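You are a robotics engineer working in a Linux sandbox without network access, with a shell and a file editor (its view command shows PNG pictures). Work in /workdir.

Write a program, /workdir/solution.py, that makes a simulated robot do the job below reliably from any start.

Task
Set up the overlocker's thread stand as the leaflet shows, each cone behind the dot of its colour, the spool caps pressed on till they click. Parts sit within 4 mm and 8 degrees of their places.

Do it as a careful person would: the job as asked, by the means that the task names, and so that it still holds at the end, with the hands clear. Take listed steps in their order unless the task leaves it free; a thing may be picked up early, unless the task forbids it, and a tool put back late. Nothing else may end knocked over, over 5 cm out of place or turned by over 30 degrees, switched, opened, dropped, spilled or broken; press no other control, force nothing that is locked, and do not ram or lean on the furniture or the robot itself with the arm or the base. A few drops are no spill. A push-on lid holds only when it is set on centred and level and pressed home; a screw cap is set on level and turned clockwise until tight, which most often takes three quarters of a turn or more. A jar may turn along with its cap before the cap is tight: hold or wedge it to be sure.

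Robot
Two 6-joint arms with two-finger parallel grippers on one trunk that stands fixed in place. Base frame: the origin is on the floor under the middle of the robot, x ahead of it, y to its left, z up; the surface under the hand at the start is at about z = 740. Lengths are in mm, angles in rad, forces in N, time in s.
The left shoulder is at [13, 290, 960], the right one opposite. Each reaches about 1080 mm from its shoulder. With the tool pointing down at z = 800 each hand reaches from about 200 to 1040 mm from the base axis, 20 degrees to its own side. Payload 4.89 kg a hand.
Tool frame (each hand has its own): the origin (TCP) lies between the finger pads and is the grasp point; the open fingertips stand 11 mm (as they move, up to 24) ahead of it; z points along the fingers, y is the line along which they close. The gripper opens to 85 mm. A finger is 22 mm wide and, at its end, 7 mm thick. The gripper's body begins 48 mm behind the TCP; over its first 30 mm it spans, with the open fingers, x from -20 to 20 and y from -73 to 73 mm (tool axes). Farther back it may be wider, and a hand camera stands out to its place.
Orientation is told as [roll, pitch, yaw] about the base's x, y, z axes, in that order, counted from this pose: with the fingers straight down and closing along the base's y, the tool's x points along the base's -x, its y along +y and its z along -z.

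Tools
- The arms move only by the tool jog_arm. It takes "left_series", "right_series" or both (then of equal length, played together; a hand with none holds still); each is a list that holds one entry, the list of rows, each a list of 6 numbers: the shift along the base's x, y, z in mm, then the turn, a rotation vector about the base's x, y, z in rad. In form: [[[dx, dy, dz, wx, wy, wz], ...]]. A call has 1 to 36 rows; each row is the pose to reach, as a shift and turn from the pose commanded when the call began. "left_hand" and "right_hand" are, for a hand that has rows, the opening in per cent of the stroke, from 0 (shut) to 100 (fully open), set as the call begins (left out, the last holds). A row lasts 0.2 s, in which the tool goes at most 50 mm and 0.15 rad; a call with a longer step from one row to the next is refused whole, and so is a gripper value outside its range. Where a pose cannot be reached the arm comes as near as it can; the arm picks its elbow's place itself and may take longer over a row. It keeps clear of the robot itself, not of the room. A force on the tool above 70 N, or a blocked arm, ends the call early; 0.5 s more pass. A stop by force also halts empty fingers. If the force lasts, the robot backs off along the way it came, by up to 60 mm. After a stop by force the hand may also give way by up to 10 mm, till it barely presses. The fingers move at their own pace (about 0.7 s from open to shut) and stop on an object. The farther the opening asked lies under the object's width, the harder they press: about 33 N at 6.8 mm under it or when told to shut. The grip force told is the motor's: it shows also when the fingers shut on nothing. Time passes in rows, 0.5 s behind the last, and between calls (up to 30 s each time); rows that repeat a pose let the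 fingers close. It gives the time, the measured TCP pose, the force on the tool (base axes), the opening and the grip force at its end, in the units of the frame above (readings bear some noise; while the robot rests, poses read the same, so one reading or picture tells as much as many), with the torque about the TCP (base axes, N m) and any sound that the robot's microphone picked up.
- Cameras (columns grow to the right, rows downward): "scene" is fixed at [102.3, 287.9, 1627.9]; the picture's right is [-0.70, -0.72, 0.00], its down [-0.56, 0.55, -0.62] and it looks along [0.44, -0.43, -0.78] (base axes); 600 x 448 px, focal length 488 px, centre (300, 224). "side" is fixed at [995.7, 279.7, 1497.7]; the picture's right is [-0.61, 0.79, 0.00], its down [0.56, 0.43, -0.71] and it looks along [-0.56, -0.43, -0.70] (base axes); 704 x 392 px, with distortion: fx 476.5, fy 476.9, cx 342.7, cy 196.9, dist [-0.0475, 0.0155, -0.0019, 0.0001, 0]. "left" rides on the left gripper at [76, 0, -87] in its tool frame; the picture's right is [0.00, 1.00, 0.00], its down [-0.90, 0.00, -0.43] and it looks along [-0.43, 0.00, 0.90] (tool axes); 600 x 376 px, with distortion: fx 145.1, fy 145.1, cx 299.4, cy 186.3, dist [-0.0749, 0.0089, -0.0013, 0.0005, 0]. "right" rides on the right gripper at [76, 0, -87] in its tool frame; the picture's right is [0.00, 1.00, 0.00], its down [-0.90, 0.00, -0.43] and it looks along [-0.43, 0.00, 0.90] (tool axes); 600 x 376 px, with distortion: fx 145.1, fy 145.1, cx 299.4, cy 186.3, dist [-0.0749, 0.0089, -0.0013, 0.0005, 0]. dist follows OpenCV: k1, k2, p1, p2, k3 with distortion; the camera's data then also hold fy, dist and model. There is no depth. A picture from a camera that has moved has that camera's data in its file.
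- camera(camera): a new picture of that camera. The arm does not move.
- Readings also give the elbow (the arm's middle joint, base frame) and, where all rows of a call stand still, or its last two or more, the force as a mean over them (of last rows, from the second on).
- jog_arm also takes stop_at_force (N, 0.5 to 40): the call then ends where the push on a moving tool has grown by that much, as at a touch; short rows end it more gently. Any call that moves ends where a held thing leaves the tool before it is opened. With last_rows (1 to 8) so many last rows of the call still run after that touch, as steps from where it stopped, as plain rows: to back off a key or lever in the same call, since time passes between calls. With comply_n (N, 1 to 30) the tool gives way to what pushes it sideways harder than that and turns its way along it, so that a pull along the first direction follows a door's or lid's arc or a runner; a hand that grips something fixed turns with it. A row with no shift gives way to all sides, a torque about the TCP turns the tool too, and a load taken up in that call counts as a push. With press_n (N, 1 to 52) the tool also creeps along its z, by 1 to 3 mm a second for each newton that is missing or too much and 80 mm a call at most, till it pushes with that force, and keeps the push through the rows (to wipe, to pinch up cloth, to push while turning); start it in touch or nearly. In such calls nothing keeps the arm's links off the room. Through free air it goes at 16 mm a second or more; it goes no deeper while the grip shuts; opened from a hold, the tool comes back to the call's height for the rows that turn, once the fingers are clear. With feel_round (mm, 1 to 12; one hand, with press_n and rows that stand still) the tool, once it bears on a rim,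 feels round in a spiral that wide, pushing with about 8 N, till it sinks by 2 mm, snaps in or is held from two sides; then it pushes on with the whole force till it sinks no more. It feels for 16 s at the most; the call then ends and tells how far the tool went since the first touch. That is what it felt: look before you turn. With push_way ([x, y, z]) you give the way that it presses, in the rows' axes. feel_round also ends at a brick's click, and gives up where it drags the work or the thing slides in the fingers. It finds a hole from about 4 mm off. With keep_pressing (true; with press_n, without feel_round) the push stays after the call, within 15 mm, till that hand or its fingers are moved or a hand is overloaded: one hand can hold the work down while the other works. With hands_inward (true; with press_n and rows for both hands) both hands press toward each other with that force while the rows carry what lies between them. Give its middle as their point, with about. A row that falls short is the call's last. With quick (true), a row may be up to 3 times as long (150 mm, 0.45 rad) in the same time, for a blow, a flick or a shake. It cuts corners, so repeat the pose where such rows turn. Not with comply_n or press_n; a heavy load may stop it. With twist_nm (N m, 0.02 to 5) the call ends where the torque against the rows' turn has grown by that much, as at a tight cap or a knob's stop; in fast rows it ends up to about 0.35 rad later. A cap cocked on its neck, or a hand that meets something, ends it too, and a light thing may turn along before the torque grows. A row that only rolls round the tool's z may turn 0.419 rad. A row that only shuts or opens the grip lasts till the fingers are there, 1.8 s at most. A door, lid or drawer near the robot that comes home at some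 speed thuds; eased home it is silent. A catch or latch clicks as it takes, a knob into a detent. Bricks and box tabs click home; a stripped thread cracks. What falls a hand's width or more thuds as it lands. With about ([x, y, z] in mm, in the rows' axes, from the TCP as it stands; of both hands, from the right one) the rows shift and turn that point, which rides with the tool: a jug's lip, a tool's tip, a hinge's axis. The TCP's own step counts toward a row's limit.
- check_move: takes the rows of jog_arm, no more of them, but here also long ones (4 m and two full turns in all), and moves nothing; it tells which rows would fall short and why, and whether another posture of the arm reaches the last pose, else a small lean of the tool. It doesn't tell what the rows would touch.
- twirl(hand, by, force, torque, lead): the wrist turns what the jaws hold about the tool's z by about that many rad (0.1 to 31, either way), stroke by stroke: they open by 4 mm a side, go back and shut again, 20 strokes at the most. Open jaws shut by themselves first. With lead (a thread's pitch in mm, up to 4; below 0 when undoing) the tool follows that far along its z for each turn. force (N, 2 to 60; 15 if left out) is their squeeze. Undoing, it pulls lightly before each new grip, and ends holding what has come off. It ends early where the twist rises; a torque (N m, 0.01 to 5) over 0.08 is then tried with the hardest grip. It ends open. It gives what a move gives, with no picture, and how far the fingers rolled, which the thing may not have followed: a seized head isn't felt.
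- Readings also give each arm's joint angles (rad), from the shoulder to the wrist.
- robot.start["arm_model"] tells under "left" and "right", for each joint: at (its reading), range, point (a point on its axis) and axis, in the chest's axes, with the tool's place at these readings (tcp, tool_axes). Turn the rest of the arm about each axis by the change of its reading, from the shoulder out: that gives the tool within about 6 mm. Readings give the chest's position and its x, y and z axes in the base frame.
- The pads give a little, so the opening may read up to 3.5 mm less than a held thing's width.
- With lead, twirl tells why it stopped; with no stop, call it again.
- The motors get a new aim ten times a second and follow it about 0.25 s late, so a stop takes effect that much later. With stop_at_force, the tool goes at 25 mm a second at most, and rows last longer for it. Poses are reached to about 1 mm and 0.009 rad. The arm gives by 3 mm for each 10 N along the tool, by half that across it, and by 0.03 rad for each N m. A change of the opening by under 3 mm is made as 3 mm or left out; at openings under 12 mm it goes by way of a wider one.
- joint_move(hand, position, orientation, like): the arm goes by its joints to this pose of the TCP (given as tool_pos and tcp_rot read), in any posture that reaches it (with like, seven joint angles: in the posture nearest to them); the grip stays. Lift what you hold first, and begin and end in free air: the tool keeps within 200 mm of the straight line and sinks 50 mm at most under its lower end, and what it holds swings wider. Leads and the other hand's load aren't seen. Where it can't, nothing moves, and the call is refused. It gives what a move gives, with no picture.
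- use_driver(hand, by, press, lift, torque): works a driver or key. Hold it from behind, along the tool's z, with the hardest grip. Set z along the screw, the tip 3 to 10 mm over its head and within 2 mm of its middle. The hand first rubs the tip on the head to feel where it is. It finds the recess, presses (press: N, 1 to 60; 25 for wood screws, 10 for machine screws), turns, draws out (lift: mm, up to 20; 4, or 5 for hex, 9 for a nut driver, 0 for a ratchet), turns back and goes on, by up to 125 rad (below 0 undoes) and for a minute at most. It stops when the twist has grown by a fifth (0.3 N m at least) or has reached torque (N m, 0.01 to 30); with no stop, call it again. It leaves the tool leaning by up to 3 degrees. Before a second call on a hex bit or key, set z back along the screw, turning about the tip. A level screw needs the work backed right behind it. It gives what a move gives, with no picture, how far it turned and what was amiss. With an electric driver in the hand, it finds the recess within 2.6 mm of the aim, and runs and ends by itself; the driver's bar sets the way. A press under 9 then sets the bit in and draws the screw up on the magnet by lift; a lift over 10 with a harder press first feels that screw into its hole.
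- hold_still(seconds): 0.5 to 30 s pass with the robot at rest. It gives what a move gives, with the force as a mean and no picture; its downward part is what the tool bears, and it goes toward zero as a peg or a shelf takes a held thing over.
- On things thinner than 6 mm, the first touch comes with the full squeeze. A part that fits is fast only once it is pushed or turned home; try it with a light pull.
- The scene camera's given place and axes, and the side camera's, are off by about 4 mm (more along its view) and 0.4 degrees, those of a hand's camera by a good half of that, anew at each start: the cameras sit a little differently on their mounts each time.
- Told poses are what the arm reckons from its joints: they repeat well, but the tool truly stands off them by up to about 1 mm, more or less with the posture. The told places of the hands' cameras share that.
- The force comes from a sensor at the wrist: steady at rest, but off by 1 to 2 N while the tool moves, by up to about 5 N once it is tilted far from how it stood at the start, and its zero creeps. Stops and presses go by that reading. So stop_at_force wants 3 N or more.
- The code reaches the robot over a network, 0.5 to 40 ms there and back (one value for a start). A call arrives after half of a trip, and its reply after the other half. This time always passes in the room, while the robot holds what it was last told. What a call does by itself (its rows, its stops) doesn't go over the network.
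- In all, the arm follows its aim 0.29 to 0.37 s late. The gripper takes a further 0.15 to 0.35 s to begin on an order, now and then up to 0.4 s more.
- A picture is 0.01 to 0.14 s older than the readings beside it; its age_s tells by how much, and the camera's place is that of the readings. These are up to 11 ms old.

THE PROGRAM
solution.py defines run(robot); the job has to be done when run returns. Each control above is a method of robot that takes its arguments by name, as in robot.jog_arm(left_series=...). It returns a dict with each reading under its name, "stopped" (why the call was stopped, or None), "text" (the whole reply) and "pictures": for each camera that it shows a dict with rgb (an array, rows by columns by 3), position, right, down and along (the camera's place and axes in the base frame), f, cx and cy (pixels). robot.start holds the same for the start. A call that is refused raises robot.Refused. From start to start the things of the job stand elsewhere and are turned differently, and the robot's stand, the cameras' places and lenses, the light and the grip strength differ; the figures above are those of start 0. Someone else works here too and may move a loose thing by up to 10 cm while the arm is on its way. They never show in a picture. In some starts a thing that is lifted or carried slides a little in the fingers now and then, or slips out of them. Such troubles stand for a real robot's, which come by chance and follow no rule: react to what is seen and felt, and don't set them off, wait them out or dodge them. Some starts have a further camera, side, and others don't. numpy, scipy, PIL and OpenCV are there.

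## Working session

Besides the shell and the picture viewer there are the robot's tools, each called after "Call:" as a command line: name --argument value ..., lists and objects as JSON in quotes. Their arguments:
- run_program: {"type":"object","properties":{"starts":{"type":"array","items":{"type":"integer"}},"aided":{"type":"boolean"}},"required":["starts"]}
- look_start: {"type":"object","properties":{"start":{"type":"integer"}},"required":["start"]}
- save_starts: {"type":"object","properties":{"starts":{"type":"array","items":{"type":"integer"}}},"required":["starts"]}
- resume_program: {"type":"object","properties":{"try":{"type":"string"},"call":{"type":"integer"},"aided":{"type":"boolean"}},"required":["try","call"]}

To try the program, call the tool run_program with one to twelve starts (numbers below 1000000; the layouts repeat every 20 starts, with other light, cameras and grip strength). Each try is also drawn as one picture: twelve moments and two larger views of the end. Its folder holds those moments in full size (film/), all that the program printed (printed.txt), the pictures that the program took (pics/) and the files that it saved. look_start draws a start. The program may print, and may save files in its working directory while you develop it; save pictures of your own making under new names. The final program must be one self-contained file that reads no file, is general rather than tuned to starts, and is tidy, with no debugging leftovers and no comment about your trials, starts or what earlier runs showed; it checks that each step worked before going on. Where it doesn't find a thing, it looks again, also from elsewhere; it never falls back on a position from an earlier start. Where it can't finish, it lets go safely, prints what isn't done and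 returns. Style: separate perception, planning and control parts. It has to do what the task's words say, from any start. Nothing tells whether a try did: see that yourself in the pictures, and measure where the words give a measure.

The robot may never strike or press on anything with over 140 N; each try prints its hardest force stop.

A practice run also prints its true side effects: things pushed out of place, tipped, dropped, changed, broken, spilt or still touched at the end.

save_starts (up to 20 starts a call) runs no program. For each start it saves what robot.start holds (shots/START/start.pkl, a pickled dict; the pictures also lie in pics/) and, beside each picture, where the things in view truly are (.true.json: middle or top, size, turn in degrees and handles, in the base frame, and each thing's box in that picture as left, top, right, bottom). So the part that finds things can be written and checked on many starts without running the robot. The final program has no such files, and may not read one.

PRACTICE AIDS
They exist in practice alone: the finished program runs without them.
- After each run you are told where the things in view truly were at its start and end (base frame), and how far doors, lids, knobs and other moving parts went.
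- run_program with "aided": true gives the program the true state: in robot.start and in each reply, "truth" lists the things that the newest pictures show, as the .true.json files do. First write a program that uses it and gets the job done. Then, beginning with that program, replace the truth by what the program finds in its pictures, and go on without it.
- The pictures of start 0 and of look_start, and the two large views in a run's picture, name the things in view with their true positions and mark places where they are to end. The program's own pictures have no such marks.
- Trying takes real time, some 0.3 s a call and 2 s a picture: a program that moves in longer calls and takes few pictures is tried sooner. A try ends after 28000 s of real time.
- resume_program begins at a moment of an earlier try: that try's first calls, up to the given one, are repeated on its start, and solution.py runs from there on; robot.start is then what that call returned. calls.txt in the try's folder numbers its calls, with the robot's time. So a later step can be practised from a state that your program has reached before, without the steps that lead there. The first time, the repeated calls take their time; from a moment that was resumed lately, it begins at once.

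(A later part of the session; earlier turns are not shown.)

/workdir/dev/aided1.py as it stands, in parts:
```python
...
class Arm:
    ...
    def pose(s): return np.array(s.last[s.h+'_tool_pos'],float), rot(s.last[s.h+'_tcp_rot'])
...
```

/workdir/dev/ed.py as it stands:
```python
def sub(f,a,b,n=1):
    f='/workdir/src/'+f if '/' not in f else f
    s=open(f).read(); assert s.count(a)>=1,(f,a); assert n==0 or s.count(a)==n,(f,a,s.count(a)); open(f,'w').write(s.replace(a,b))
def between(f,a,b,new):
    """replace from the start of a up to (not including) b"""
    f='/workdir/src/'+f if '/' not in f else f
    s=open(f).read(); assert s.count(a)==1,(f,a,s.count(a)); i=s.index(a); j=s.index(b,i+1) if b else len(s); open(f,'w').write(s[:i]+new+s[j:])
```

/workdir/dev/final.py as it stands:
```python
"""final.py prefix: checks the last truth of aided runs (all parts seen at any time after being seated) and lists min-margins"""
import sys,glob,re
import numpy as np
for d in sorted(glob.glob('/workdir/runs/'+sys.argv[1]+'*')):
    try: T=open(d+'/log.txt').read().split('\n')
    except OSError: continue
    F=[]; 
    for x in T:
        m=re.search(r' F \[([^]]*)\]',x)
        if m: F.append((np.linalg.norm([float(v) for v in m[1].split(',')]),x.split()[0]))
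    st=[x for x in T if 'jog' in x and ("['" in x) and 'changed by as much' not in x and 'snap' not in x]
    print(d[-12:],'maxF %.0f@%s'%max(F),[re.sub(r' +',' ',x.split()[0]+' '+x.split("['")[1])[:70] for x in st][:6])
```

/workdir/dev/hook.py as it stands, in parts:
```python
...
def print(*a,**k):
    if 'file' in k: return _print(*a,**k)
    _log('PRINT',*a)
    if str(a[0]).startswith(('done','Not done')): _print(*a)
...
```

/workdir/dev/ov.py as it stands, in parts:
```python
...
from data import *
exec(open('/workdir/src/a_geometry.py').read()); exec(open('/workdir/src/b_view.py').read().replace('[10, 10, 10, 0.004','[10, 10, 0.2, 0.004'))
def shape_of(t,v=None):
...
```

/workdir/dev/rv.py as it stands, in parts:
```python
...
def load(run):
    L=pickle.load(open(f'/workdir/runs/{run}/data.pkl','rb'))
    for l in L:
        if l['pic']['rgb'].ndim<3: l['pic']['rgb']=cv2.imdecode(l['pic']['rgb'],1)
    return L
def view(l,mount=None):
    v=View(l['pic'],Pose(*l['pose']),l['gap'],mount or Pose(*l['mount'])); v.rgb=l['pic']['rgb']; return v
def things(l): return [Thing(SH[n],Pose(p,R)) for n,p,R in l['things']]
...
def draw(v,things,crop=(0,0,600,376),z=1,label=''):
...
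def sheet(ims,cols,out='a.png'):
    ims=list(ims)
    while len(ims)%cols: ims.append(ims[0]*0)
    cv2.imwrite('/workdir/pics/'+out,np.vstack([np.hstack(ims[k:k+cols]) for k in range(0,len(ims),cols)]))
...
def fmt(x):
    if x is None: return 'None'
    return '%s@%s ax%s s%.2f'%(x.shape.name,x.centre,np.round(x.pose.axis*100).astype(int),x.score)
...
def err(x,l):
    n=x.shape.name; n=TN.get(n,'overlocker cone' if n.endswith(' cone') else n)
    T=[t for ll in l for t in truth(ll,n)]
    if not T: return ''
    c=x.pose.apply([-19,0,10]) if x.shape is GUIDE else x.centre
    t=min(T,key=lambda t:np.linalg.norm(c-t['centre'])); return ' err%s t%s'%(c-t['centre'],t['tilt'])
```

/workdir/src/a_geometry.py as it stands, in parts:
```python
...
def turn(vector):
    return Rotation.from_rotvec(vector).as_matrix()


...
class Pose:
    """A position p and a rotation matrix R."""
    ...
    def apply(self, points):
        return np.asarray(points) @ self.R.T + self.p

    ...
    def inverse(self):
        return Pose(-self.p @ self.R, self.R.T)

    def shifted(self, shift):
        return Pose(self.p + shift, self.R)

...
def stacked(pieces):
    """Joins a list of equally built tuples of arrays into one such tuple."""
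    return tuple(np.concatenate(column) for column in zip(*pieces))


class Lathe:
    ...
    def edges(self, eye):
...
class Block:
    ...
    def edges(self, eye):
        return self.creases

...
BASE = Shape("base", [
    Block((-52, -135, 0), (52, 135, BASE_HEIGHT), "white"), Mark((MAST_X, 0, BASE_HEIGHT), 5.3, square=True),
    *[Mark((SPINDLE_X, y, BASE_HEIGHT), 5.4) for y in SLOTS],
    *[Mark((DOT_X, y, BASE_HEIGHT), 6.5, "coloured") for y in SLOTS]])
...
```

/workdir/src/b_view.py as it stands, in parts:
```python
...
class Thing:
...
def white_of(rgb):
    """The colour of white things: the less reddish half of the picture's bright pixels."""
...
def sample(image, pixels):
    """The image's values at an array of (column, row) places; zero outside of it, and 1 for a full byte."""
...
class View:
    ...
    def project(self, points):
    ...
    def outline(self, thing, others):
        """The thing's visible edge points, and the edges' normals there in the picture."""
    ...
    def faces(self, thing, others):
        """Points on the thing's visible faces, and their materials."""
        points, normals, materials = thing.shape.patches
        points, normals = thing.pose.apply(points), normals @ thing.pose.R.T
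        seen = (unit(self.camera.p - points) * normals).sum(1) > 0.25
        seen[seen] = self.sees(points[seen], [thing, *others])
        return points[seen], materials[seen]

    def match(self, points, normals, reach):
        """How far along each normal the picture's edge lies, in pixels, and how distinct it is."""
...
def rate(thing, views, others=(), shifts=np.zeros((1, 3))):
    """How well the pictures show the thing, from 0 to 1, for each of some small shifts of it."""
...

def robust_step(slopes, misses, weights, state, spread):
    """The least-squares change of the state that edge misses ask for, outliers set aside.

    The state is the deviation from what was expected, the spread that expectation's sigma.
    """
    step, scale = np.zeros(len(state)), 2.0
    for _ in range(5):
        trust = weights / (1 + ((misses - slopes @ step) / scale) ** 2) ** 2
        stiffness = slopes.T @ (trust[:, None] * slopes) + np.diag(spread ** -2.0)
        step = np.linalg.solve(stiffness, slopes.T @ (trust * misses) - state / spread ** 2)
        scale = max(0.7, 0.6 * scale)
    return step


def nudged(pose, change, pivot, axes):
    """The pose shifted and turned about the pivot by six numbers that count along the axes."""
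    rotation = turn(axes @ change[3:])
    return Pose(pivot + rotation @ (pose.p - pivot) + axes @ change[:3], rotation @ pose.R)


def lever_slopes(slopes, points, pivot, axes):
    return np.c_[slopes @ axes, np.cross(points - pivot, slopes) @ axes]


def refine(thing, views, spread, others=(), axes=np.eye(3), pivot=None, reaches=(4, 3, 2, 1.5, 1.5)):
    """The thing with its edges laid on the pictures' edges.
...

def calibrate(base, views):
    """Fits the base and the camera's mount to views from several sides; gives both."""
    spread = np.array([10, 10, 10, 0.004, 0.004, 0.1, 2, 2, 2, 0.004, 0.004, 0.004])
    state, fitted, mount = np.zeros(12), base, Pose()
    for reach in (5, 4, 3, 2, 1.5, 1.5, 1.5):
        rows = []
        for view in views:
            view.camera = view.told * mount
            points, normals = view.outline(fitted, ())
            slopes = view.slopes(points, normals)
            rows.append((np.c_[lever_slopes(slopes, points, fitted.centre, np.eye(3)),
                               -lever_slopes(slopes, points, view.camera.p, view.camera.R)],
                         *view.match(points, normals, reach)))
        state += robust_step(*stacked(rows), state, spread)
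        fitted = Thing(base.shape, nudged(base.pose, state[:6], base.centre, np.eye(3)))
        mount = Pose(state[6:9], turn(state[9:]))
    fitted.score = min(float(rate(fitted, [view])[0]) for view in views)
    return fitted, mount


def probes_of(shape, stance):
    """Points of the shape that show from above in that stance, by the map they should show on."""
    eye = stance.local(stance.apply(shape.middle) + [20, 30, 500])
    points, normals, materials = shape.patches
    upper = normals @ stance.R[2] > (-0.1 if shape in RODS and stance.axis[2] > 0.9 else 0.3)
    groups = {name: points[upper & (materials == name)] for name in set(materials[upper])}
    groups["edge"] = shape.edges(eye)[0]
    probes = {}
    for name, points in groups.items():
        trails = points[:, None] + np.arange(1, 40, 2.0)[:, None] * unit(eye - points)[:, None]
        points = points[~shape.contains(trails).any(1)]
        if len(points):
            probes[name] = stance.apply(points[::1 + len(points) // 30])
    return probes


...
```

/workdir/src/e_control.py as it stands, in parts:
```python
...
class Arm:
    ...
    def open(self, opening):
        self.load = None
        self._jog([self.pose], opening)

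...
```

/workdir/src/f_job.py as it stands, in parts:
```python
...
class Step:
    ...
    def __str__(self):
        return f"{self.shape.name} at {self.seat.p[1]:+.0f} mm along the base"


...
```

View /workdir/runs/023_start309/film.png

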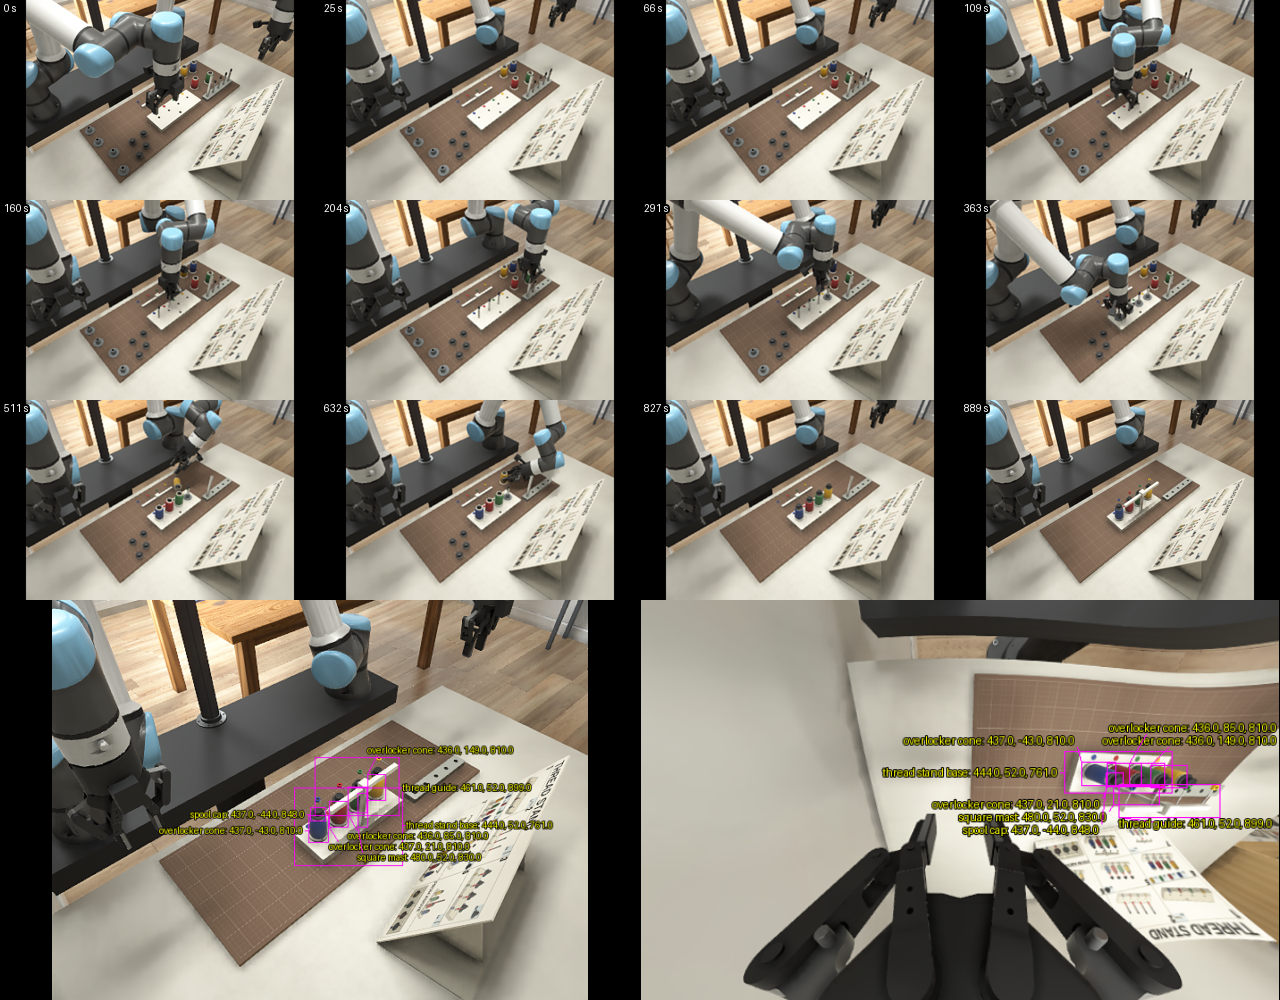

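Call:
run_program --starts '[314,315,316,317,318,319,334,335,336,337]' --aided true

```text
start 314: the program ran to its end; ended at 721 s after 437 calls; force stops 0; side effects: none; picture: runs/024_start314/film.png
truly, at the start (base frame, mm): thread stand base middle [570.0, -60.0, 761.0], turned -88.0 degrees; spindle middle [648.0, 320.0, 797.0], turned -90.0 degrees; cone holder middle [540.0, -403.0, 762.0], turned -122.0 degrees; overlocker cone middle [447.0, 166.0, 782.0], turned -90.0 degrees; spindle middle [647.0, 275.0, 797.0], turned -90.0 degrees; cone holder middle [406.0, -391.0, 762.0], turned 41.0 degrees; overlocker cone middle [573.0, 249.0, 782.0], turned -59.0 degrees; spindle middle [647.0, 230.0, 797.0], turned -90.0 degrees; cone holder middle [377.0, -286.0, 760.0], turned -176.0 degrees; overlocker cone middle [547.0, 156.0, 782.0], turned -90.0 degrees; spindle middle [647.0, 185.0, 797.0], turned -90.0 degrees; cone holder middle [702.0, -381.0, 762.0], turned -5.0 degrees; overlocker cone middle [438.0, 251.0, 782.0], turned -47.0 degrees; square mast middle [647.0, 140.0, 824.0], turned -90.0 degrees; thread guide middle [451.0, -44.0, 759.0], turned -90.0 degrees; spool cap middle [600.0, -245.0, 760.0], turned -90.0 degrees
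truly, at the end (base frame, mm): thread stand base middle [570.0, -60.0, 761.0], turned -88.0 degrees; spindle middle [564.0, -156.0, 803.0], turned -90.0 degrees; cone holder middle [563.0, -92.0, 786.0], turned -137.0 degrees; overlocker cone middle [559.0, 37.0, 810.0], turned -107.0 degrees; spindle middle [562.0, -92.0, 803.0], turned -91.0 degrees; cone holder middle [559.0, 36.0, 786.0], turned 11.0 degrees; overlocker cone middle [561.0, -28.0, 810.0], turned -58.0 degrees; spindle middle [560.0, -28.0, 803.0], turned -90.0 degrees; overlocker cone middle [563.0, -91.0, 810.0], turned -90.0 degrees; spindle middle [559.0, 36.0, 803.0], turned -90.0 degrees; cone holder middle [561.0, -28.0, 786.0], turned 40.0 degrees; overlocker cone middle [565.0, -156.0, 810.0], turned -47.0 degrees; square mast middle [605.0, -59.0, 830.0], turned -88.0 degrees; thread guide middle [586.0, -59.0, 899.0], turned -88.0 degrees; spool cap middle [564.0, -156.0, 848.0], turned -105.0 degrees; spool cap middle [560.0, -28.0, 848.0], turned -106.0 degrees
done 18/18 clock 721 cpu 67 calls 437 pics 112 taps {}

start 315: the program ran to its end; ended at 794 s after 485 calls; force stops 0; side effects: none; picture: runs/024_start315/film.png
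truly, at the start (base frame, mm): thread stand base middle [545.0, 60.0, 761.0], turned -90.0 degrees; spindle middle [595.0, 425.0, 797.0], turned -90.0 degrees; cone holder middle [327.0, -235.0, 760.0], turned -132.0 degrees; overlocker cone middle [395.0, 270.0, 782.0], turned -90.0 degrees; spindle middle [595.0, 380.0, 797.0], turned -90.0 degrees; cone holder middle [456.0, -316.0, 762.0], turned 118.0 degrees; overlocker cone middle [520.0, 333.0, 782.0], turned 18.0 degrees; spindle middle [595.0, 335.0, 797.0], turned -90.0 degrees; cone holder middle [613.0, -316.0, 762.0], turned 65.0 degrees; overlocker cone middle [495.0, 260.0, 782.0], turned -90.0 degrees; spindle middle [595.0, 290.0, 797.0], turned -90.0 degrees; cone holder middle [434.0, -165.0, 762.0], turned -117.0 degrees; overlocker cone middle [416.0, 350.0, 782.0], turned 75.0 degrees; square mast middle [595.0, 245.0, 824.0], turned -90.0 degrees; thread guide middle [401.0, 60.0, 759.0], turned -90.0 degrees; spool cap middle [550.0, -140.0, 760.0], turned -90.0 degrees
truly, at the end (base frame, mm): thread stand base middle [545.0, 60.0, 761.0], turned -90.0 degrees; spindle middle [537.0, -36.0, 803.0], turned -91.0 degrees; cone holder middle [537.0, 28.0, 786.0], turned -13.0 degrees; overlocker cone middle [538.0, 156.0, 810.0], turned -89.0 degrees; spindle middle [537.0, 28.0, 803.0], turned -90.0 degrees; cone holder middle [537.0, 156.0, 786.0], turned 144.0 degrees; overlocker cone middle [538.0, 92.0, 810.0], turned 16.0 degrees; spindle middle [537.0, 92.0, 803.0], turned -71.0 degrees; cone holder middle [538.0, 92.0, 786.0], turned 96.0 degrees; overlocker cone middle [537.0, 28.0, 810.0], turned -79.0 degrees; spindle middle [537.0, 156.0, 803.0], turned -88.0 degrees;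 cone holder middle [538.0, -36.0, 786.0], turned -82.0 degrees; overlocker cone middle [538.0, -35.0, 810.0], turned 75.0 degrees; square mast middle [581.0, 60.0, 830.0], turned -90.0 degrees; thread guide middle [562.0, 60.0, 899.0], turned -90.0 degrees; spool cap middle [537.0, -36.0, 848.0], turned -75.0 degrees
done 18/18 clock 794 cpu 76 calls 485 pics 123 taps {}

start 316: the program ran to its end; ended at 106 s after 70 calls; force stops 0; side effects: none; picture: runs/024_start316/film.png
truly, at the start (base frame, mm): thread stand base middle [545.0, 10.0, 761.0], turned -90.0 degrees; spindle middle [595.0, 375.0, 797.0], turned -90.0 degrees; cone holder middle [326.0, -225.0, 759.0], turned 107.0 degrees; overlocker cone middle [395.0, 220.0, 782.0], turned -90.0 degrees; spindle middle [595.0, 330.0, 797.0], turned -90.0 degrees; cone holder middle [447.0, -368.0, 762.0], turned 109.0 degrees; overlocker cone middle [485.0, 300.0, 782.0], turned -90.0 degrees; spindle middle [595.0, 285.0, 797.0], turned -90.0 degrees; cone holder middle [329.0, -308.0, 761.0], turned 30.0 degrees; overlocker cone middle [495.0, 210.0, 782.0], turned -90.0 degrees; spindle middle [595.0, 240.0, 797.0], turned -90.0 degrees; cone holder middle [406.0, -231.0, 762.0], turned -113.0 degrees; overlocker cone middle [386.0, 295.0, 782.0], turned 17.0 degrees; square mast middle [595.0, 195.0, 824.0], turned -90.0 degrees; thread guide middle [433.0, -1.0, 759.0], turned -84.0 degrees; spool cap middle [550.0, -190.0, 760.0], turned -90.0 degrees
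truly, at the end (base frame, mm): thread stand base middle [545.0, 10.0, 761.0], turned -90.0 degrees; spindle middle [595.0, 375.0, 797.0], turned -90.0 degrees; cone holder middle [326.0, -225.0, 759.0], turned 107.0 degrees; overlocker cone middle [395.0, 220.0, 782.0], turned -90.0 degrees; spindle middle [595.0, 330.0, 797.0], turned -90.0 degrees; cone holder middle [447.0, -368.0, 762.0], turned 109.0 degrees; overlocker cone middle [485.0, 300.0, 782.0], turned -90.0 degrees; spindle middle [595.0, 285.0, 797.0], turned -90.0 degrees; cone holder middle [329.0, -308.0, 761.0], turned 30.0 degrees; overlocker cone middle [495.0, 210.0, 782.0], turned -90.0 degrees; spindle middle [595.0, 240.0, 797.0], turned -90.0 degrees; cone holder middle [406.0, -231.0, 762.0], turned -113.0 degrees; overlocker cone middle [386.0, 295.0, 782.0], turned 17.0 degrees; square mast middle [595.0, 195.0, 824.0], turned -90.0 degrees; thread guide middle [433.0, -1.0, 759.0], turned -84.0 degrees; spool cap middle [550.0, -190.0, 760.0], turned -90.0 degrees
Not done: the whole stand, because the right camera could not be calibrated
done 0/18 clock 106 cpu 8 calls 70 pics 23 taps {}

start 317: the program ran to its end; ended at 807 s after 495 calls; force stops 0; side effects: none; picture: runs/024_start317/film.png
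truly, at the start (base frame, mm): thread stand base middle [695.0, -40.0, 761.0], turned -90.0 degrees; spindle middle [745.0, 325.0, 797.0], turned -90.0 degrees; cone holder middle [610.0, -321.0, 762.0], turned -146.0 degrees; overlocker cone middle [545.0, 170.0, 782.0], turned -90.0 degrees; spindle middle [745.0, 280.0, 797.0], turned -90.0 degrees; cone holder middle [489.0, -379.0, 762.0], turned -105.0 degrees; overlocker cone middle [635.0, 250.0, 782.0], turned -90.0 degrees; spindle middle [745.0, 235.0, 797.0], turned -90.0 degrees; cone holder middle [475.0, -297.0, 759.0], turned -66.0 degrees; overlocker cone middle [645.0, 160.0, 782.0], turned -90.0 degrees; spindle middle [745.0, 190.0, 797.0], turned -90.0 degrees; cone holder middle [694.0, -410.0, 762.0], turned 40.0 degrees; overlocker cone middle [526.0, 273.0, 782.0], turned 1.0 degrees; square mast middle [745.0, 145.0, 824.0], turned -90.0 degrees; thread guide middle [582.0, -9.0, 759.0], turned -80.0 degrees; spool cap middle [700.0, -240.0, 760.0], turned -90.0 degrees
truly, at the end (base frame, mm): thread stand base middle [695.0, -40.0, 761.0], turned -90.0 degrees; spindle middle [687.0, -136.0, 803.0], turned -38.0 degrees; cone holder middle [687.0, -72.0, 786.0], turned -122.0 degrees; overlocker cone middle [687.0, 57.0, 810.0], turned -90.0 degrees; spindle middle [687.0, -72.0, 803.0], turned -91.0 degrees; cone holder middle [687.0, 56.0, 786.0], turned -135.0 degrees; overlocker cone middle [687.0, -7.0, 810.0], turned -90.0 degrees; spindle middle [687.0, -8.0, 803.0], turned -90.0 degrees; cone holder middle [687.0, -136.0, 786.0], turned 54.0 degrees; overlocker cone middle [688.0, -72.0, 810.0], turned -90.0 degrees; spindle middle [687.0, 56.0, 803.0], turned -90.0 degrees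; cone holder middle [687.0, -8.0, 786.0], turned 10.0 degrees; overlocker cone middle [687.0, -136.0, 810.0], turned 1.0 degrees; square mast middle [731.0, -40.0, 830.0], turned -90.0 degrees; thread guide middle [712.0, -40.0, 899.0], turned -90.0 degrees; spool cap middle [687.0, -136.0, 848.0], turned -89.0 degrees
done 18/18 clock 807 cpu 74 calls 495 pics 126 taps {}

start 318: the program ran to its end; ended at 786 s after 480 calls; force stops 0; side effects: none; picture: runs/024_start318/film.png
truly, at the start (base frame, mm): thread stand base middle [545.0, -90.0, 761.0], turned -90.0 degrees; spindle middle [595.0, 275.0, 797.0], turned -90.0 degrees; cone holder middle [466.0, -296.0, 762.0], turned 139.0 degrees; overlocker cone middle [409.0, 137.0, 782.0], turned -125.0 degrees; spindle middle [595.0, 230.0, 797.0], turned -90.0 degrees; cone holder middle [471.0, -437.0, 762.0], turned -44.0 degrees; overlocker cone middle [485.0, 200.0, 782.0], turned -90.0 degrees; spindle middle [595.0, 185.0, 797.0], turned -90.0 degrees; cone holder middle [567.0, -442.0, 762.0], turned -74.0 degrees; overlocker cone middle [495.0, 110.0, 782.0], turned -90.0 degrees; spindle middle [595.0, 140.0, 797.0], turned -90.0 degrees; cone holder middle [357.0, -375.0, 762.0], turned 10.0 degrees; overlocker cone middle [406.0, 214.0, 782.0], turned -90.0 degrees; square mast middle [595.0, 95.0, 824.0], turned -90.0 degrees; thread guide middle [443.0, -116.0, 759.0], turned 87.0 degrees; spool cap middle [550.0, -290.0, 760.0], turned -90.0 degrees
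truly, at the end (base frame, mm): thread stand base middle [545.0, -90.0, 761.0], turned -90.0 degrees; spindle middle [537.0, -186.0, 803.0], turned -90.0 degrees; cone holder middle [538.0, -186.0, 786.0], turned 139.0 degrees; overlocker cone middle [538.0, 7.0, 810.0], turned -124.0 degrees; spindle middle [537.0, -122.0, 803.0], turned -90.0 degrees; cone holder middle [537.0, 6.0, 786.0], turned -73.0 degrees; overlocker cone middle [538.0, -57.0, 810.0], turned -91.0 degrees; spindle middle [537.0, -58.0, 803.0], turned -80.0 degrees; cone holder middle [538.0, -58.0, 786.0], turned -73.0 degrees; overlocker cone middle [537.0, -121.0, 810.0], turned -90.0 degrees; spindle middle [537.0, 6.0, 803.0], turned -90.0 degrees; cone holder middle [537.0, -122.0, 786.0], turned 11.0 degrees; overlocker cone middle [537.0, -186.0, 810.0], turned 87.0 degrees; square mast middle [581.0, -90.0, 830.0], turned -90.0 degrees; thread guide middle [562.0, -89.0, 899.0], turned -91.0 degrees; spool cap middle [537.0, -186.0, 848.0], turned -89.0 degrees
done 18/18 clock 786 cpu 70 calls 480 pics 116 taps {'spindle': 6}

start 319: the program ran to its end; ended at 762 s after 439 calls; force stops 0; side effects: none; picture: runs/024_start319/film.png
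truly, at the start (base frame, mm): thread stand base middle [795.0, -40.0, 761.0], turned -90.0 degrees; spindle middle [845.0, 325.0, 797.0], turned -90.0 degrees; cone holder middle [804.0, -386.0, 762.0], turned -74.0 degrees; overlocker cone middle [645.0, 170.0, 782.0], turned -90.0 degrees; spindle middle [845.0, 280.0, 797.0], turned -90.0 degrees; cone holder middle [591.0, -383.0, 762.0], turned -167.0 degrees; overlocker cone middle [719.0, 245.0, 782.0], turned -22.0 degrees; spindle middle [845.0, 235.0, 797.0], turned -90.0 degrees; cone holder middle [574.0, -312.0, 759.0], turned -44.0 degrees; overlocker cone middle [745.0, 160.0, 782.0], turned -90.0 degrees; spindle middle [845.0, 190.0, 797.0], turned -90.0 degrees; cone holder middle [692.0, -341.0, 762.0], turned -164.0 degrees; overlocker cone middle [642.0, 274.0, 782.0], turned 173.0 degrees; square mast middle [845.0, 145.0, 824.0], turned -90.0 degrees; thread guide middle [651.0, -40.0, 759.0], turned -90.0 degrees; spool cap middle [800.0, -240.0, 760.0], turned -90.0 degrees
truly, at the end (base frame, mm): thread stand base middle [795.0, -40.0, 761.0], turned -90.0 degrees; spindle middle [787.0, -136.0, 803.0], turned -165.0 degrees; cone holder middle [787.0, -8.0, 786.0], turned -39.0 degrees; overlocker cone middle [787.0, 57.0, 810.0], turned -90.0 degrees; spindle middle [787.0, -72.0, 803.0], turned -90.0 degrees; cone holder middle [788.0, 56.0, 786.0], turned -151.0 degrees; overlocker cone middle [788.0, -8.0, 810.0], turned -21.0 degrees; spindle middle [787.0, -8.0, 803.0], turned -90.0 degrees; cone holder middle [787.0, -136.0, 786.0], turned 79.0 degrees; overlocker cone middle [788.0, -72.0, 810.0], turned -90.0 degrees; spindle middle [787.0, 56.0, 803.0], turned -90.0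 degrees; cone holder middle [788.0, -72.0, 786.0], turned -127.0 degrees; overlocker cone middle [788.0, -137.0, 810.0], turned 83.0 degrees; square mast middle [831.0, -40.0, 830.0], turned 90.0 degrees; thread guide middle [812.0, -40.0, 899.0], turned -90.0 degrees; spool cap middle [787.0, -136.0, 848.0], turned -60.0 degrees
done 18/18 clock 762 cpu 61 calls 439 pics 112 taps {}

start 334: the program ran to its end; ended at 693 s after 431 calls; force stops 0; side effects: none; picture: runs/024_start334/film.png
truly, at the start (base frame, mm): thread stand base middle [570.0, -60.0, 761.0], turned -88.0 degrees; spindle middle [648.0, 320.0, 797.0], turned -90.0 degrees; cone holder middle [540.0, -403.0, 762.0], turned -122.0 degrees; overlocker cone middle [447.0, 166.0, 782.0], turned -90.0 degrees; spindle middle [647.0, 275.0, 797.0], turned -90.0 degrees; cone holder middle [406.0, -391.0, 762.0], turned 41.0 degrees; overlocker cone middle [573.0, 249.0, 782.0], turned -59.0 degrees; spindle middle [647.0, 230.0, 797.0], turned -90.0 degrees; cone holder middle [377.0, -286.0, 760.0], turned -176.0 degrees; overlocker cone middle [547.0, 156.0, 782.0], turned -90.0 degrees; spindle middle [647.0, 185.0, 797.0], turned -90.0 degrees; cone holder middle [702.0, -381.0, 762.0], turned -5.0 degrees; overlocker cone middle [438.0, 251.0, 782.0], turned -47.0 degrees; square mast middle [647.0, 140.0, 824.0], turned -90.0 degrees; thread guide middle [451.0, -44.0, 759.0], turned -90.0 degrees; spool cap middle [600.0, -245.0, 760.0], turned -90.0 degrees
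truly, at the end (base frame, mm): thread stand base middle [570.0, -60.0, 761.0], turned -88.0 degrees; spindle middle [564.0, -156.0, 803.0], turned -91.0 degrees; cone holder middle [562.0, -92.0, 786.0], turned -135.0 degrees; overlocker cone middle [559.0, 37.0, 810.0], turned -90.0 degrees; spindle middle [562.0, -92.0, 803.0], turned -91.0 degrees; cone holder middle [559.0, 36.0, 786.0], turned 11.0 degrees; overlocker cone middle [560.0, -27.0, 810.0], turned -59.0 degrees; spindle middle [560.0, -28.0, 803.0], turned -91.0 degrees; cone holder middle [565.0, -156.0, 786.0], turned -102.0 degrees; overlocker cone middle [563.0, -92.0, 810.0], turned -90.0 degrees; spindle middle [559.0, 36.0, 803.0], turned -90.0 degrees; cone holder middle [560.0, -27.0, 786.0], turned 69.0 degrees; overlocker cone middle [565.0, -155.0, 810.0], turned -46.0 degrees; square mast middle [605.0, -58.0, 830.0], turned -89.0 degrees; thread guide middle [586.0, -59.0, 899.0], turned -88.0 degrees; spool cap middle [564.0, -156.0, 848.0], turned -106.0 degrees
done 18/18 clock 693 cpu 57 calls 431 pics 106 taps {'spindle': 3}

start 335: the program ran to its end; ended at 692 s after 416 calls; force stops 0; side effects: none; picture: runs/024_start335/film.png
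truly, at the start (base frame, mm): thread stand base middle [545.0, 60.0, 761.0], turned -90.0 degrees; spindle middle [595.0, 425.0, 797.0], turned -90.0 degrees; cone holder middle [327.0, -235.0, 760.0], turned -132.0 degrees; overlocker cone middle [395.0, 270.0, 782.0], turned -90.0 degrees; spindle middle [595.0, 380.0, 797.0], turned -90.0 degrees; cone holder middle [456.0, -316.0, 762.0], turned 118.0 degrees; overlocker cone middle [520.0, 333.0, 782.0], turned 18.0 degrees; spindle middle [595.0, 335.0, 797.0], turned -90.0 degrees; cone holder middle [613.0, -316.0, 762.0], turned 65.0 degrees; overlocker cone middle [495.0, 260.0, 782.0], turned -90.0 degrees; spindle middle [595.0, 290.0, 797.0], turned -90.0 degrees; cone holder middle [434.0, -165.0, 762.0], turned -117.0 degrees; overlocker cone middle [416.0, 350.0, 782.0], turned 75.0 degrees; square mast middle [595.0, 245.0, 824.0], turned -90.0 degrees; thread guide middle [401.0, 60.0, 759.0], turned -90.0 degrees; spool cap middle [550.0, -140.0, 760.0], turned -90.0 degrees
truly, at the end (base frame, mm): thread stand base middle [545.0, 60.0, 761.0], turned -90.0 degrees; spindle middle [537.0, -36.0, 803.0], turned -90.0 degrees; cone holder middle [538.0, 28.0, 786.0], turned -15.0 degrees; overlocker cone middle [537.0, 156.0, 810.0], turned -89.0 degrees; spindle middle [537.0, 28.0, 803.0], turned -90.0 degrees; cone holder middle [537.0, 156.0, 786.0], turned 144.0 degrees; overlocker cone middle [538.0, 92.0, 810.0], turned 17.0 degrees; spindle middle [537.0, 92.0, 803.0], turned -89.0 degrees; cone holder middle [537.0, 92.0, 786.0], turned 97.0 degrees; overlocker cone middle [538.0, 28.0, 810.0], turned -90.0 degrees; spindle middle [537.0, 156.0, 803.0], turned -88.0 degrees;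 cone holder middle [537.0, -36.0, 786.0], turned -83.0 degrees; overlocker cone middle [538.0, -36.0, 810.0], turned 75.0 degrees; square mast middle [581.0, 60.0, 830.0], turned -90.0 degrees; thread guide middle [562.0, 60.0, 899.0], turned -90.0 degrees; spool cap middle [537.0, -36.0, 848.0], turned -75.0 degrees
done 18/18 clock 692 cpu 55 calls 416 pics 105 taps {}

start 336: the program ran to its end; ended at 769 s after 474 calls; force stops 0; side effects: none; picture: runs/024_start336/film.png
truly, at the start (base frame, mm): thread stand base middle [545.0, 10.0, 761.0], turned -90.0 degrees; spindle middle [595.0, 375.0, 797.0], turned -90.0 degrees; cone holder middle [326.0, -225.0, 759.0], turned 107.0 degrees; overlocker cone middle [395.0, 220.0, 782.0], turned -90.0 degrees; spindle middle [595.0, 330.0, 797.0], turned -90.0 degrees; cone holder middle [447.0, -368.0, 762.0], turned 109.0 degrees; overlocker cone middle [485.0, 300.0, 782.0], turned -90.0 degrees; spindle middle [595.0, 285.0, 797.0], turned -90.0 degrees; cone holder middle [329.0, -308.0, 761.0], turned 30.0 degrees; overlocker cone middle [495.0, 210.0, 782.0], turned -90.0 degrees; spindle middle [595.0, 240.0, 797.0], turned -90.0 degrees; cone holder middle [406.0, -231.0, 762.0], turned -113.0 degrees; overlocker cone middle [386.0, 295.0, 782.0], turned 17.0 degrees; square mast middle [595.0, 195.0, 824.0], turned -90.0 degrees; thread guide middle [433.0, -1.0, 759.0], turned -84.0 degrees; spool cap middle [550.0, -190.0, 760.0], turned -90.0 degrees
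truly, at the end (base frame, mm): thread stand base middle [545.0, 10.0, 761.0], turned -90.0 degrees; spindle middle [537.0, -86.0, 803.0], turned -90.0 degrees; cone holder middle [537.0, -22.0, 786.0], turned -160.0 degrees; overlocker cone middle [537.0, 107.0, 810.0], turned -89.0 degrees; spindle middle [537.0, -22.0, 803.0], turned -89.0 degrees; cone holder middle [537.0, 106.0, 786.0], turned 140.0 degrees; overlocker cone middle [537.0, 42.0, 810.0], turned -90.0 degrees; spindle middle [537.0, 42.0, 803.0], turned -90.0 degrees; cone holder middle [537.0, 42.0, 786.0], turned 115.0 degrees; overlocker cone middle [537.0, -22.0, 810.0], turned -90.0 degrees; spindle middle [537.0, 106.0, 803.0], turned -90.0 degrees; cone holder middle [537.0, -86.0, 786.0], turned -98.0 degrees; overlocker cone middle [537.0, -86.0, 810.0], turned 16.0 degrees; square mast middle [581.0, 10.0, 830.0], turned -90.0 degrees; thread guide middle [562.0, 10.0, 899.0], turned -90.0 degrees; spool cap middle [537.0, -86.0, 848.0], turned -89.0 degrees
done 18/18 clock 770 cpu 67 calls 474 pics 119 taps {}

start 337: the program ran to its end; ended at 691 s after 408 calls; force stops 0; side effects: none; picture: runs/024_start337/film.png
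truly, at the start (base frame, mm): thread stand base middle [695.0, -40.0, 761.0], turned -90.0 degrees; spindle middle [745.0, 325.0, 797.0], turned -90.0 degrees; cone holder middle [610.0, -321.0, 762.0], turned -146.0 degrees; overlocker cone middle [545.0, 170.0, 782.0], turned -90.0 degrees; spindle middle [745.0, 280.0, 797.0], turned -90.0 degrees; cone holder middle [489.0, -379.0, 762.0], turned -105.0 degrees; overlocker cone middle [635.0, 250.0, 782.0], turned -90.0 degrees; spindle middle [745.0, 235.0, 797.0], turned -90.0 degrees; cone holder middle [475.0, -297.0, 759.0], turned -66.0 degrees; overlocker cone middle [645.0, 160.0, 782.0], turned -90.0 degrees; spindle middle [745.0, 190.0, 797.0], turned -90.0 degrees; cone holder middle [694.0, -410.0, 762.0], turned 40.0 degrees; overlocker cone middle [526.0, 273.0, 782.0], turned 1.0 degrees; square mast middle [745.0, 145.0, 824.0], turned -90.0 degrees; thread guide middle [582.0, -9.0, 759.0], turned -80.0 degrees; spool cap middle [700.0, -240.0, 760.0], turned -90.0 degrees
truly, at the end (base frame, mm): thread stand base middle [695.0, -40.0, 761.0], turned -90.0 degrees; spindle middle [687.0, -136.0, 803.0], turned -89.0 degrees; cone holder middle [687.0, -72.0, 786.0], turned -132.0 degrees; overlocker cone middle [688.0, 56.0, 810.0], turned -90.0 degrees; cone holder middle [688.0, 56.0, 786.0], turned -91.0 degrees; overlocker cone middle [687.0, -8.0, 810.0], turned -89.0 degrees; spindle middle [687.0, -8.0, 803.0], turned -91.0 degrees; cone holder middle [688.0, -136.0, 786.0], turned 22.0 degrees; overlocker cone middle [687.0, -73.0, 810.0], turned -90.0 degrees; spindle middle [687.0, 56.0, 803.0], turned -90.0 degrees; overlocker cone middle [688.0, -136.0, 810.0], turned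 1.0 degrees; square mast middle [731.0, -40.0, 830.0], turned -90.0 degrees; thread guide middle [712.0, -40.0, 899.0], turned -90.0 degrees; spool cap middle [687.0, -136.0, 848.0], turned -90.0 degrees; spool cap middle [687.0, -8.0, 848.0], turned -173.0 degrees; spool cap middle [687.0, -72.0, 848.0], turned -90.0 degrees
done 18/18 clock 691 cpu 55 calls 408 pics 105 taps {}
```

```bash
cd /workdir; grep -H "PRINT\|CRASH" runs/024_*/log.txt | grep -v "done 18" | sed 's/runs.024_start//; s/.log.txt//; s/ mm along the base//' | cut -c1-200; python3 dev/final.py 024
```

```text
314:474.9 PRINT yellow cone at +96: the yellow cone is no longer there
315:421.9 PRINT red cone at -32: the red cone has moved
315:427.6 PRINT red cone at -32: the red cone is no longer there
315:479.3 PRINT red cone at -32: the red cone slipped out of the fingers
316:105.8 PRINT Not done: the whole stand, because the right camera could not be calibrated
316:105.8 PRINT done 0/18 clock 106 cpu 8 calls 70 pics 23 taps {}
317:130.2 PRINT spindle at -96: the spindle slipped out of the fingers
317:405.9 PRINT cone holder at -32: the cone holder has moved
317:411.9 PRINT cone holder at -32: the cone holder is no longer there
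318:407.9 PRINT blue cone at -96: the blue cone slipped out of the fingers
319:590.8 PRINT spool cap at -32: the spool cap is no longer there
336:702.9 PRINT thread guide at +0: the thread guide is no longer there
024_start314 maxF 3@503.6 []
024_start315 maxF 4@663.7 ['479.3 stopped in row 9 (left hand): the held thing left the tool; the ']
024_start316 maxF 2@65.7 []
024_start317 maxF 4@739.8 ['130.2 stopped in row 22 (left hand): the held thing left the tool; the']
024_start318 maxF 4@741.5 ['407.9 stopped in row 23 (left hand): the held thing left the tool; the']
024_start319 maxF 25@550.0 []
024_start334 maxF 3@468.4 []
024_start335 maxF 3@627.0 []
024_start336 maxF 3@376.3 []
024_start337 maxF 3@74.8 []
```

```bash
cd /workdir && grep -v "jog\|   pic" runs/024_start316/log.txt | sed 's/  */ /g' | cut -c1-260; cat > /tmp/t.py <<'EOF'
exec(open('/workdir/dev/rv.py').read())
run='024_start316'; L=load(run)
V=[view(L[i],Pose()) for i in range(8,12)]; b=things(L[8])[0]
base,mount=calibrate(b,V); print(fmt(base),mount.p,[round(float(rate(base,[v])[0]),2) for v in V])
for v in V:
    P,M=v.faces(base,[]); print(white_of(np.float32(v.rgb)),{m:round(float(sample(v.maps[m],v.project(P[M==m])).mean()),2) for m in set(M)},'noise %.3f'%v.noise)
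sheet([draw(v,[base],label=i) for i,v in enumerate(V)],2)
EOF
python3 /tmp/t.py
```

```text
4.0 look_for_base [] -> base@[540.8 4.2 763.7] ax[ 0 0 100] s0.76 (err [-4.2 -5.8 2.7] tilt 0) cpu1.7
56.4 calibrate [base@[540.8 4.2 763.7] ax[ 0 0 100] s0.76 (err [-4.2 -5.8 2.7] tilt 0), [View, View, View, View]] -> [base@[539.5 5.1 758.8] ax[ 0 0 100] s0.00 (err [-5.5 -4.9 -2.2] tilt 0), P[-1.3 -1.9 0.7] z[ 0 0 100] y[ 0 100 0]] cpu0.1
60.9 find_pushed -> P[540.3 6.1 751.4] z[ 0 0 100] y[ 0 100 0] cpu0.6
60.9 relocate_base [] -> None cpu0.8
78.9 calibrate [base@[540.3 6.1 763.4] ax[ 0 0 100] s0.76 (err [-4.7 -3.9 2.4] tilt 0), [View, View, View, View]] -> [base@[539.6 5.1 758.9] ax[ 0 0 100] s0.00 (err [-5.4 -4.9 -2.1] tilt 0), P[-1.3 -1.7 0.8] z[ 0 0 100] y[ 0 100 0]] cpu0.1
83.4 find_pushed -> P[540.5 6.4 751.4] z[ 0 0 100] y[ 0 100 0] cpu0.7
83.4 relocate_base [] -> None cpu0.8
101.3 calibrate [base@[540.5 6.4 763.4] ax[ 0 0 100] s0.76 (err [-4.5 -3.6 2.4] tilt 0), [View, View, View, View]] -> [base@[539.6 5.1 759.2] ax[ 0 0 100] s0.00 (err [-5.4 -4.9 -1.8] tilt 0), P[-1.1 -1.5 0.3] z[ 0 0 100] y[ 0 100 0]] cpu0.1
105.8 find_pushed -> P[540.4 6.4 751.2] z[ 0 0 100] y[ 0 100 0] cpu0.7
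105.8 relocate_base [] -> None cpu0.8
105.8 PRINT Not done: the whole stand, because the right camera could not be calibrated
105.8 PRINT done 0/18 clock 106 cpu 8 calls 70 pics 23 taps {}
base@[539.5   5.1 758.8] ax[  0   0 100] s0.00 [-1.3 -1.9  0.7] [0.18, 0.82, 0.0, 0.0]
[220. 209. 190.] {np.str_('coloured'): 0.07, np.str_('white'): 0.97} noise 0.056
[236. 224. 203.] {np.str_('coloured'): 1.0, np.str_('white'): 0.79} noise 0.056
[232. 222. 203.] {np.str_('coloured'): 0.13, np.str_('white'): 1.0} noise 0.061
[221. 211. 193.] {np.str_('coloured'): 0.24, np.str_('white'): 0.95} noise 0.062
```

View /workdir/pics/a.png

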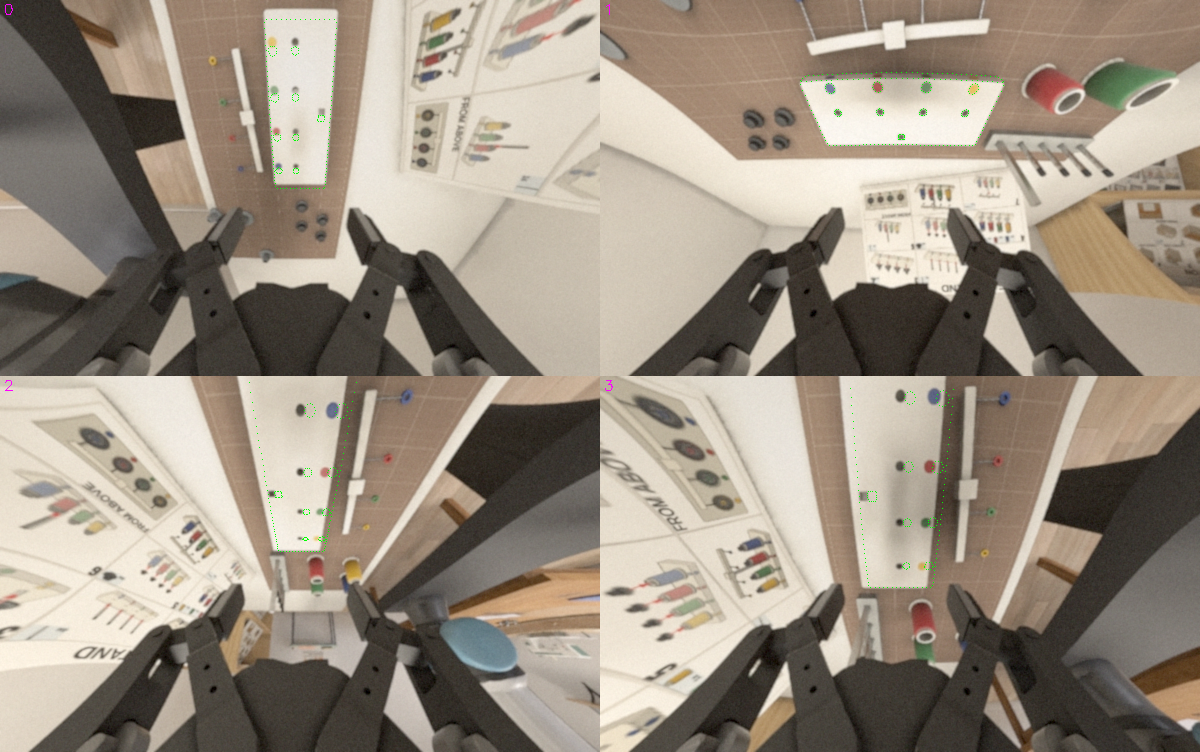

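```bash
cd /workdir && cat > /tmp/e4.py <<'EOF'
exec(open('/workdir/dev/ed.py').read())
between('b_view.py','def calibrate(base, views):','def probes_of(','''def sighted(thing, view):
    """The thing as that view alone shows it, up to some 25 mm from where it is thought to be."""
    shifts = np.array(list(itertools.product(*[np.arange(-24, 25, 2)] * 2, (-8, 0, 8))))
    leading = shifts[np.argsort(-rate(thing, [view], (), shifts))[:5]]
    return max((refine(Thing(thing.shape, thing.pose.shifted(shift)), [view], (5, 5, 5, 0.005, 0.005, 0.05))
                for shift in leading), key=lambda fit: fit.score)


def calibrate(base, views):
    """Fits the base and the camera's mount to views from several sides; gives both.

    The first rounds make the views agree on where each shows the base, the later ones go by its edges.
    """
    spread = np.array([10, 10, 10, 0.004, 0.004, 0.1, 2, 2, 2, 0.004, 0.004, 0.004])
    sightings = [view.camera.inverse() * sighted(base, view).pose for view in views]
    state, fitted, mount = np.zeros(12), base, Pose()
    for reach in (0, 0, 3, 2, 1.5, 1.5, 1.5):
        rows = []
        for view, sighting in zip(views, sightings):
            view.camera = view.told * mount
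            points, normals = view.outline(fitted, ())
            slopes = view.slopes(points, normals)
            shown = view.project((view.camera * sighting * fitted.pose.inverse()).apply(points))
            rough = ((shown - view.project(points)) * normals).sum(1), np.ones(len(points))
            rows.append((np.c_[lever_slopes(slopes, points, fitted.centre, np.eye(3)),
                               -lever_slopes(slopes, points, view.camera.p, view.camera.R)],
                         *(view.match(points, normals, reach) if reach else rough)))
        state += robust_step(*stacked(rows), state, spread, 2 if reach else 30)
        fitted = Thing(base.shape, nudged(base.pose, state[:6], base.centre, np.eye(3)))
        mount = Pose(state[6:9], turn(state[9:]))
    fitted.score = min(float(rate(fitted, [view])[0]) for view in views)
    return fitted, mount


''')
sub('b_view.py','''def robust_step(slopes, misses, weights, state, spread):
    """The least-squares change of the state that edge misses ask for, outliers set aside.
''','''def robust_step(slopes, misses, weights, state, spread, scale=2.0):
    """The least-squares change of the state that edge misses ask for; those beyond the scale count less.
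''')
sub('b_view.py','step, scale = np.zeros(len(state)), 2.0','step = np.zeros(len(state))')
EOF
cp src/b_view.py /tmp/b_old.py; python3 /tmp/e4.py; cat > dev/calib.py <<'EOF'
"""capture range of calibrate(): adds mount errors to recorded views"""
exec(open('/workdir/dev/rv.py').read())
rng=np.random.default_rng(0)
for run in sorted(os.listdir('/workdir/runs')):
    if not run.startswith(tuple(sys.argv[1:])): continue
    L=load(run); P=[]; cal=[]
    for x in open(f'/workdir/runs/{run}/log.txt'):
        if ' pic ' in x: P.append(int(x.split()[2]))
        if ' calibrate ' in x and len(cal)<2: cal.append(P[-4:])
    out=[]
    for c in cal:
        V=[view(L[i],Pose()) for i in c]; b=things(L[c[0]])[0]; t0=time.process_time()
        base,m=calibrate(b,V); dt=time.process_time()-t0; told=[v.told for v in V]; s=[]
        for k in range(4):
            e=Pose(rng.normal(0,4,3),turn(rng.normal(0,0.007,3)))
            for v,t in zip(V,told): v.told=v.camera=t*m*e
            b2,_=calibrate(Thing(BASE,base.pose.shifted(rng.normal(0,5,3))),V); s.append(int(100*b2.score))
        out.append('%s %.2f%s m%s %s %.1fs'%(L[c[0]]['h'][0],base.score,err(base,L[:1]),m.p,s,dt))
    print(run[-3:],' | '.join(out))
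EOF
python3 dev/calib.py 024 023_start30
```

```text
300 r 0.89 err[-0.1  0.2  1.4] t0 m[-0.4 -0.5 -0.6] [88, 89, 88, 89] 0.7s | l 0.90 err[-0.1 -0.2  1.4] t0 m[ 2.4 -0.6 -0.2] [90, 90, 90, 90] 0.6s
301 r 0.90 err[ 0.4 -0.5  0.4] t0 m[ 0.8 -1.   4.9] [89, 90, 90, 89] 0.6s | l 0.90 err[-0.2 -0.5  1.3] t0 m[ 0.5  0.3 -0.2] [88, 88, 89, 89] 0.6s
303 r 0.84 err[-0.3 -0.   0.2] t0 m[-0.4  0.9 -1.5] [84, 85, 83, 84] 0.7s | l 0.88 err[-0.1 -1.   0.6] t0 m[0.  3.3 3.7] [87, 88, 88, 87] 0.6s
304 r 0.89 err[-0.3  0.3  0.4] t0 m[-0.3 -1.5  0.4] [88, 88, 88, 89] 0.7s | l 0.91 err[ 0.3 -0.2  0.5] t0 m[-1.6  1.7  5.3] [91, 91, 91, 91] 0.7s
307 r 0.88 err[ 0.3 -0.5  0.1] t0 m[0.1 0.6 2.2] [88, 88, 88, 88] 0.6s | l 0.90 err[-0.   0.3  0.3] t0 m[-0.8  0.2  0.1] [89, 89, 89, 89] 0.6s
308 r 0.90 err[-0.8  0.   0.3] t0 m[ 0.5  1.3 -1.8] [90, 90, 89, 90] 0.6s | l 0.89 err[-0.8  0.3  0.6] t0 m[-2.3 -0.9  0.8] [88, 88, 88, 88] 0.7s
309 r 0.87 err[ 0.2  0.5 -0.4] t0 m[-0.3  0.7 -3. ] [87, 87, 87, 87] 0.7s | l 0.87 err[0.2 1.6 1.1] t0 m[ 1.2 -0.9  4.7] [87, 86, 87, 86] 0.6s
314 r 0.84 err[-0.7  1.1  0.5] t0 m[-0.4  0.7 -2. ] [84, 84, 84, 84] 0.6s | l 0.84 err[-1.1 -0.1  0.7] t0 m[-0.1  0.9 -0.6] [84, 84, 84, 84] 0.7s
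315 r 0.91 err[-0.2  0.   0. ] t0 m[-0.1  1.4  0.2] [90, 90, 90, 91] 0.7s | l 0.90 err[1.9 0.6 0.3] t0 m[2.1 1.9 0.8] [90, 90, 90, 90] 0.6s
316 r 0.82 err[-0.3 -0.1 -0.7] t0 m[2.7 1.6 3.5] [82, 81, 82, 81] 0.6s | r 0.84 err[-0.3  0.  -1. ] t0 m[3.1 1.7 3.8] [83, 84, 84, 84] 0.6s
317 r 0.90 err[ 0.2 -0.1 -0.2] t0 m[-0.5 -2.7 -1.5] [89, 90, 90, 89] 0.6s | l 0.90 err[0.2 0.1 0.2] t0 m[-1.4  0.2 -1.6] [89, 90, 90, 90] 0.6s
318 r 0.90 err[0.2 0.7 0.2] t0 m[-0.6  1.3 -0.6] [89, 90, 90, 89] 0.6s | l 0.91 err[0.3 1.  0.4] t0 m[-0.7  1.5 -3.9] [90, 90, 90, 90] 0.6s
319 r 0.86 err[-0.1 -0.5 -0. ] t0 m[1.  1.4 2.5] [86, 86, 85, 85] 0.6s | l 0.89 err[ 0.4 -0.8  0.1] t0 m[-1.6  1.3  2.8] [89, 89, 89, 89] 0.6s
334 r 0.90 err[-0.1  1.3 -0.3] t0 m[ 0.7  1.2 -1.4] [89, 89, 90, 89] 0.6s | l 0.89 err[-1.   1.1 -0. ] t0 m[ 2.5 -0.5 -0.8] [89, 89, 89, 88] 0.6s
335 r 0.86 err[0.2 0.3 0.2] t0 m[ 0.3  0.  -1.7] [85, 85, 85, 85] 0.6s | l 0.88 err[0.4 0.4 0.1] t0 m[ 0.7  0.5 -0.5] [87, 87, 87, 87] 0.6s
336 r 0.88 err[0.  0.1 0.4] t0 m[ 0.6 -0.2 -5.9] [88, 88, 88, 88] 0.6s | l 0.88 err[ 1.3 -0.5  0.2] t0 m[ 0.5  1.2 -2.2] [88, 88, 88, 87] 0.6s
337 r 0.84 err[-0.1  0.2  0.4] t0 m[ 2.2 -0.9  5.1] [83, 83, 82, 83] 0.6s | l 0.83 err[0.5 0.8 0.3] t0 m[0.9 0.5 2.6] [82, 82, 83, 83] 0.6s
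```

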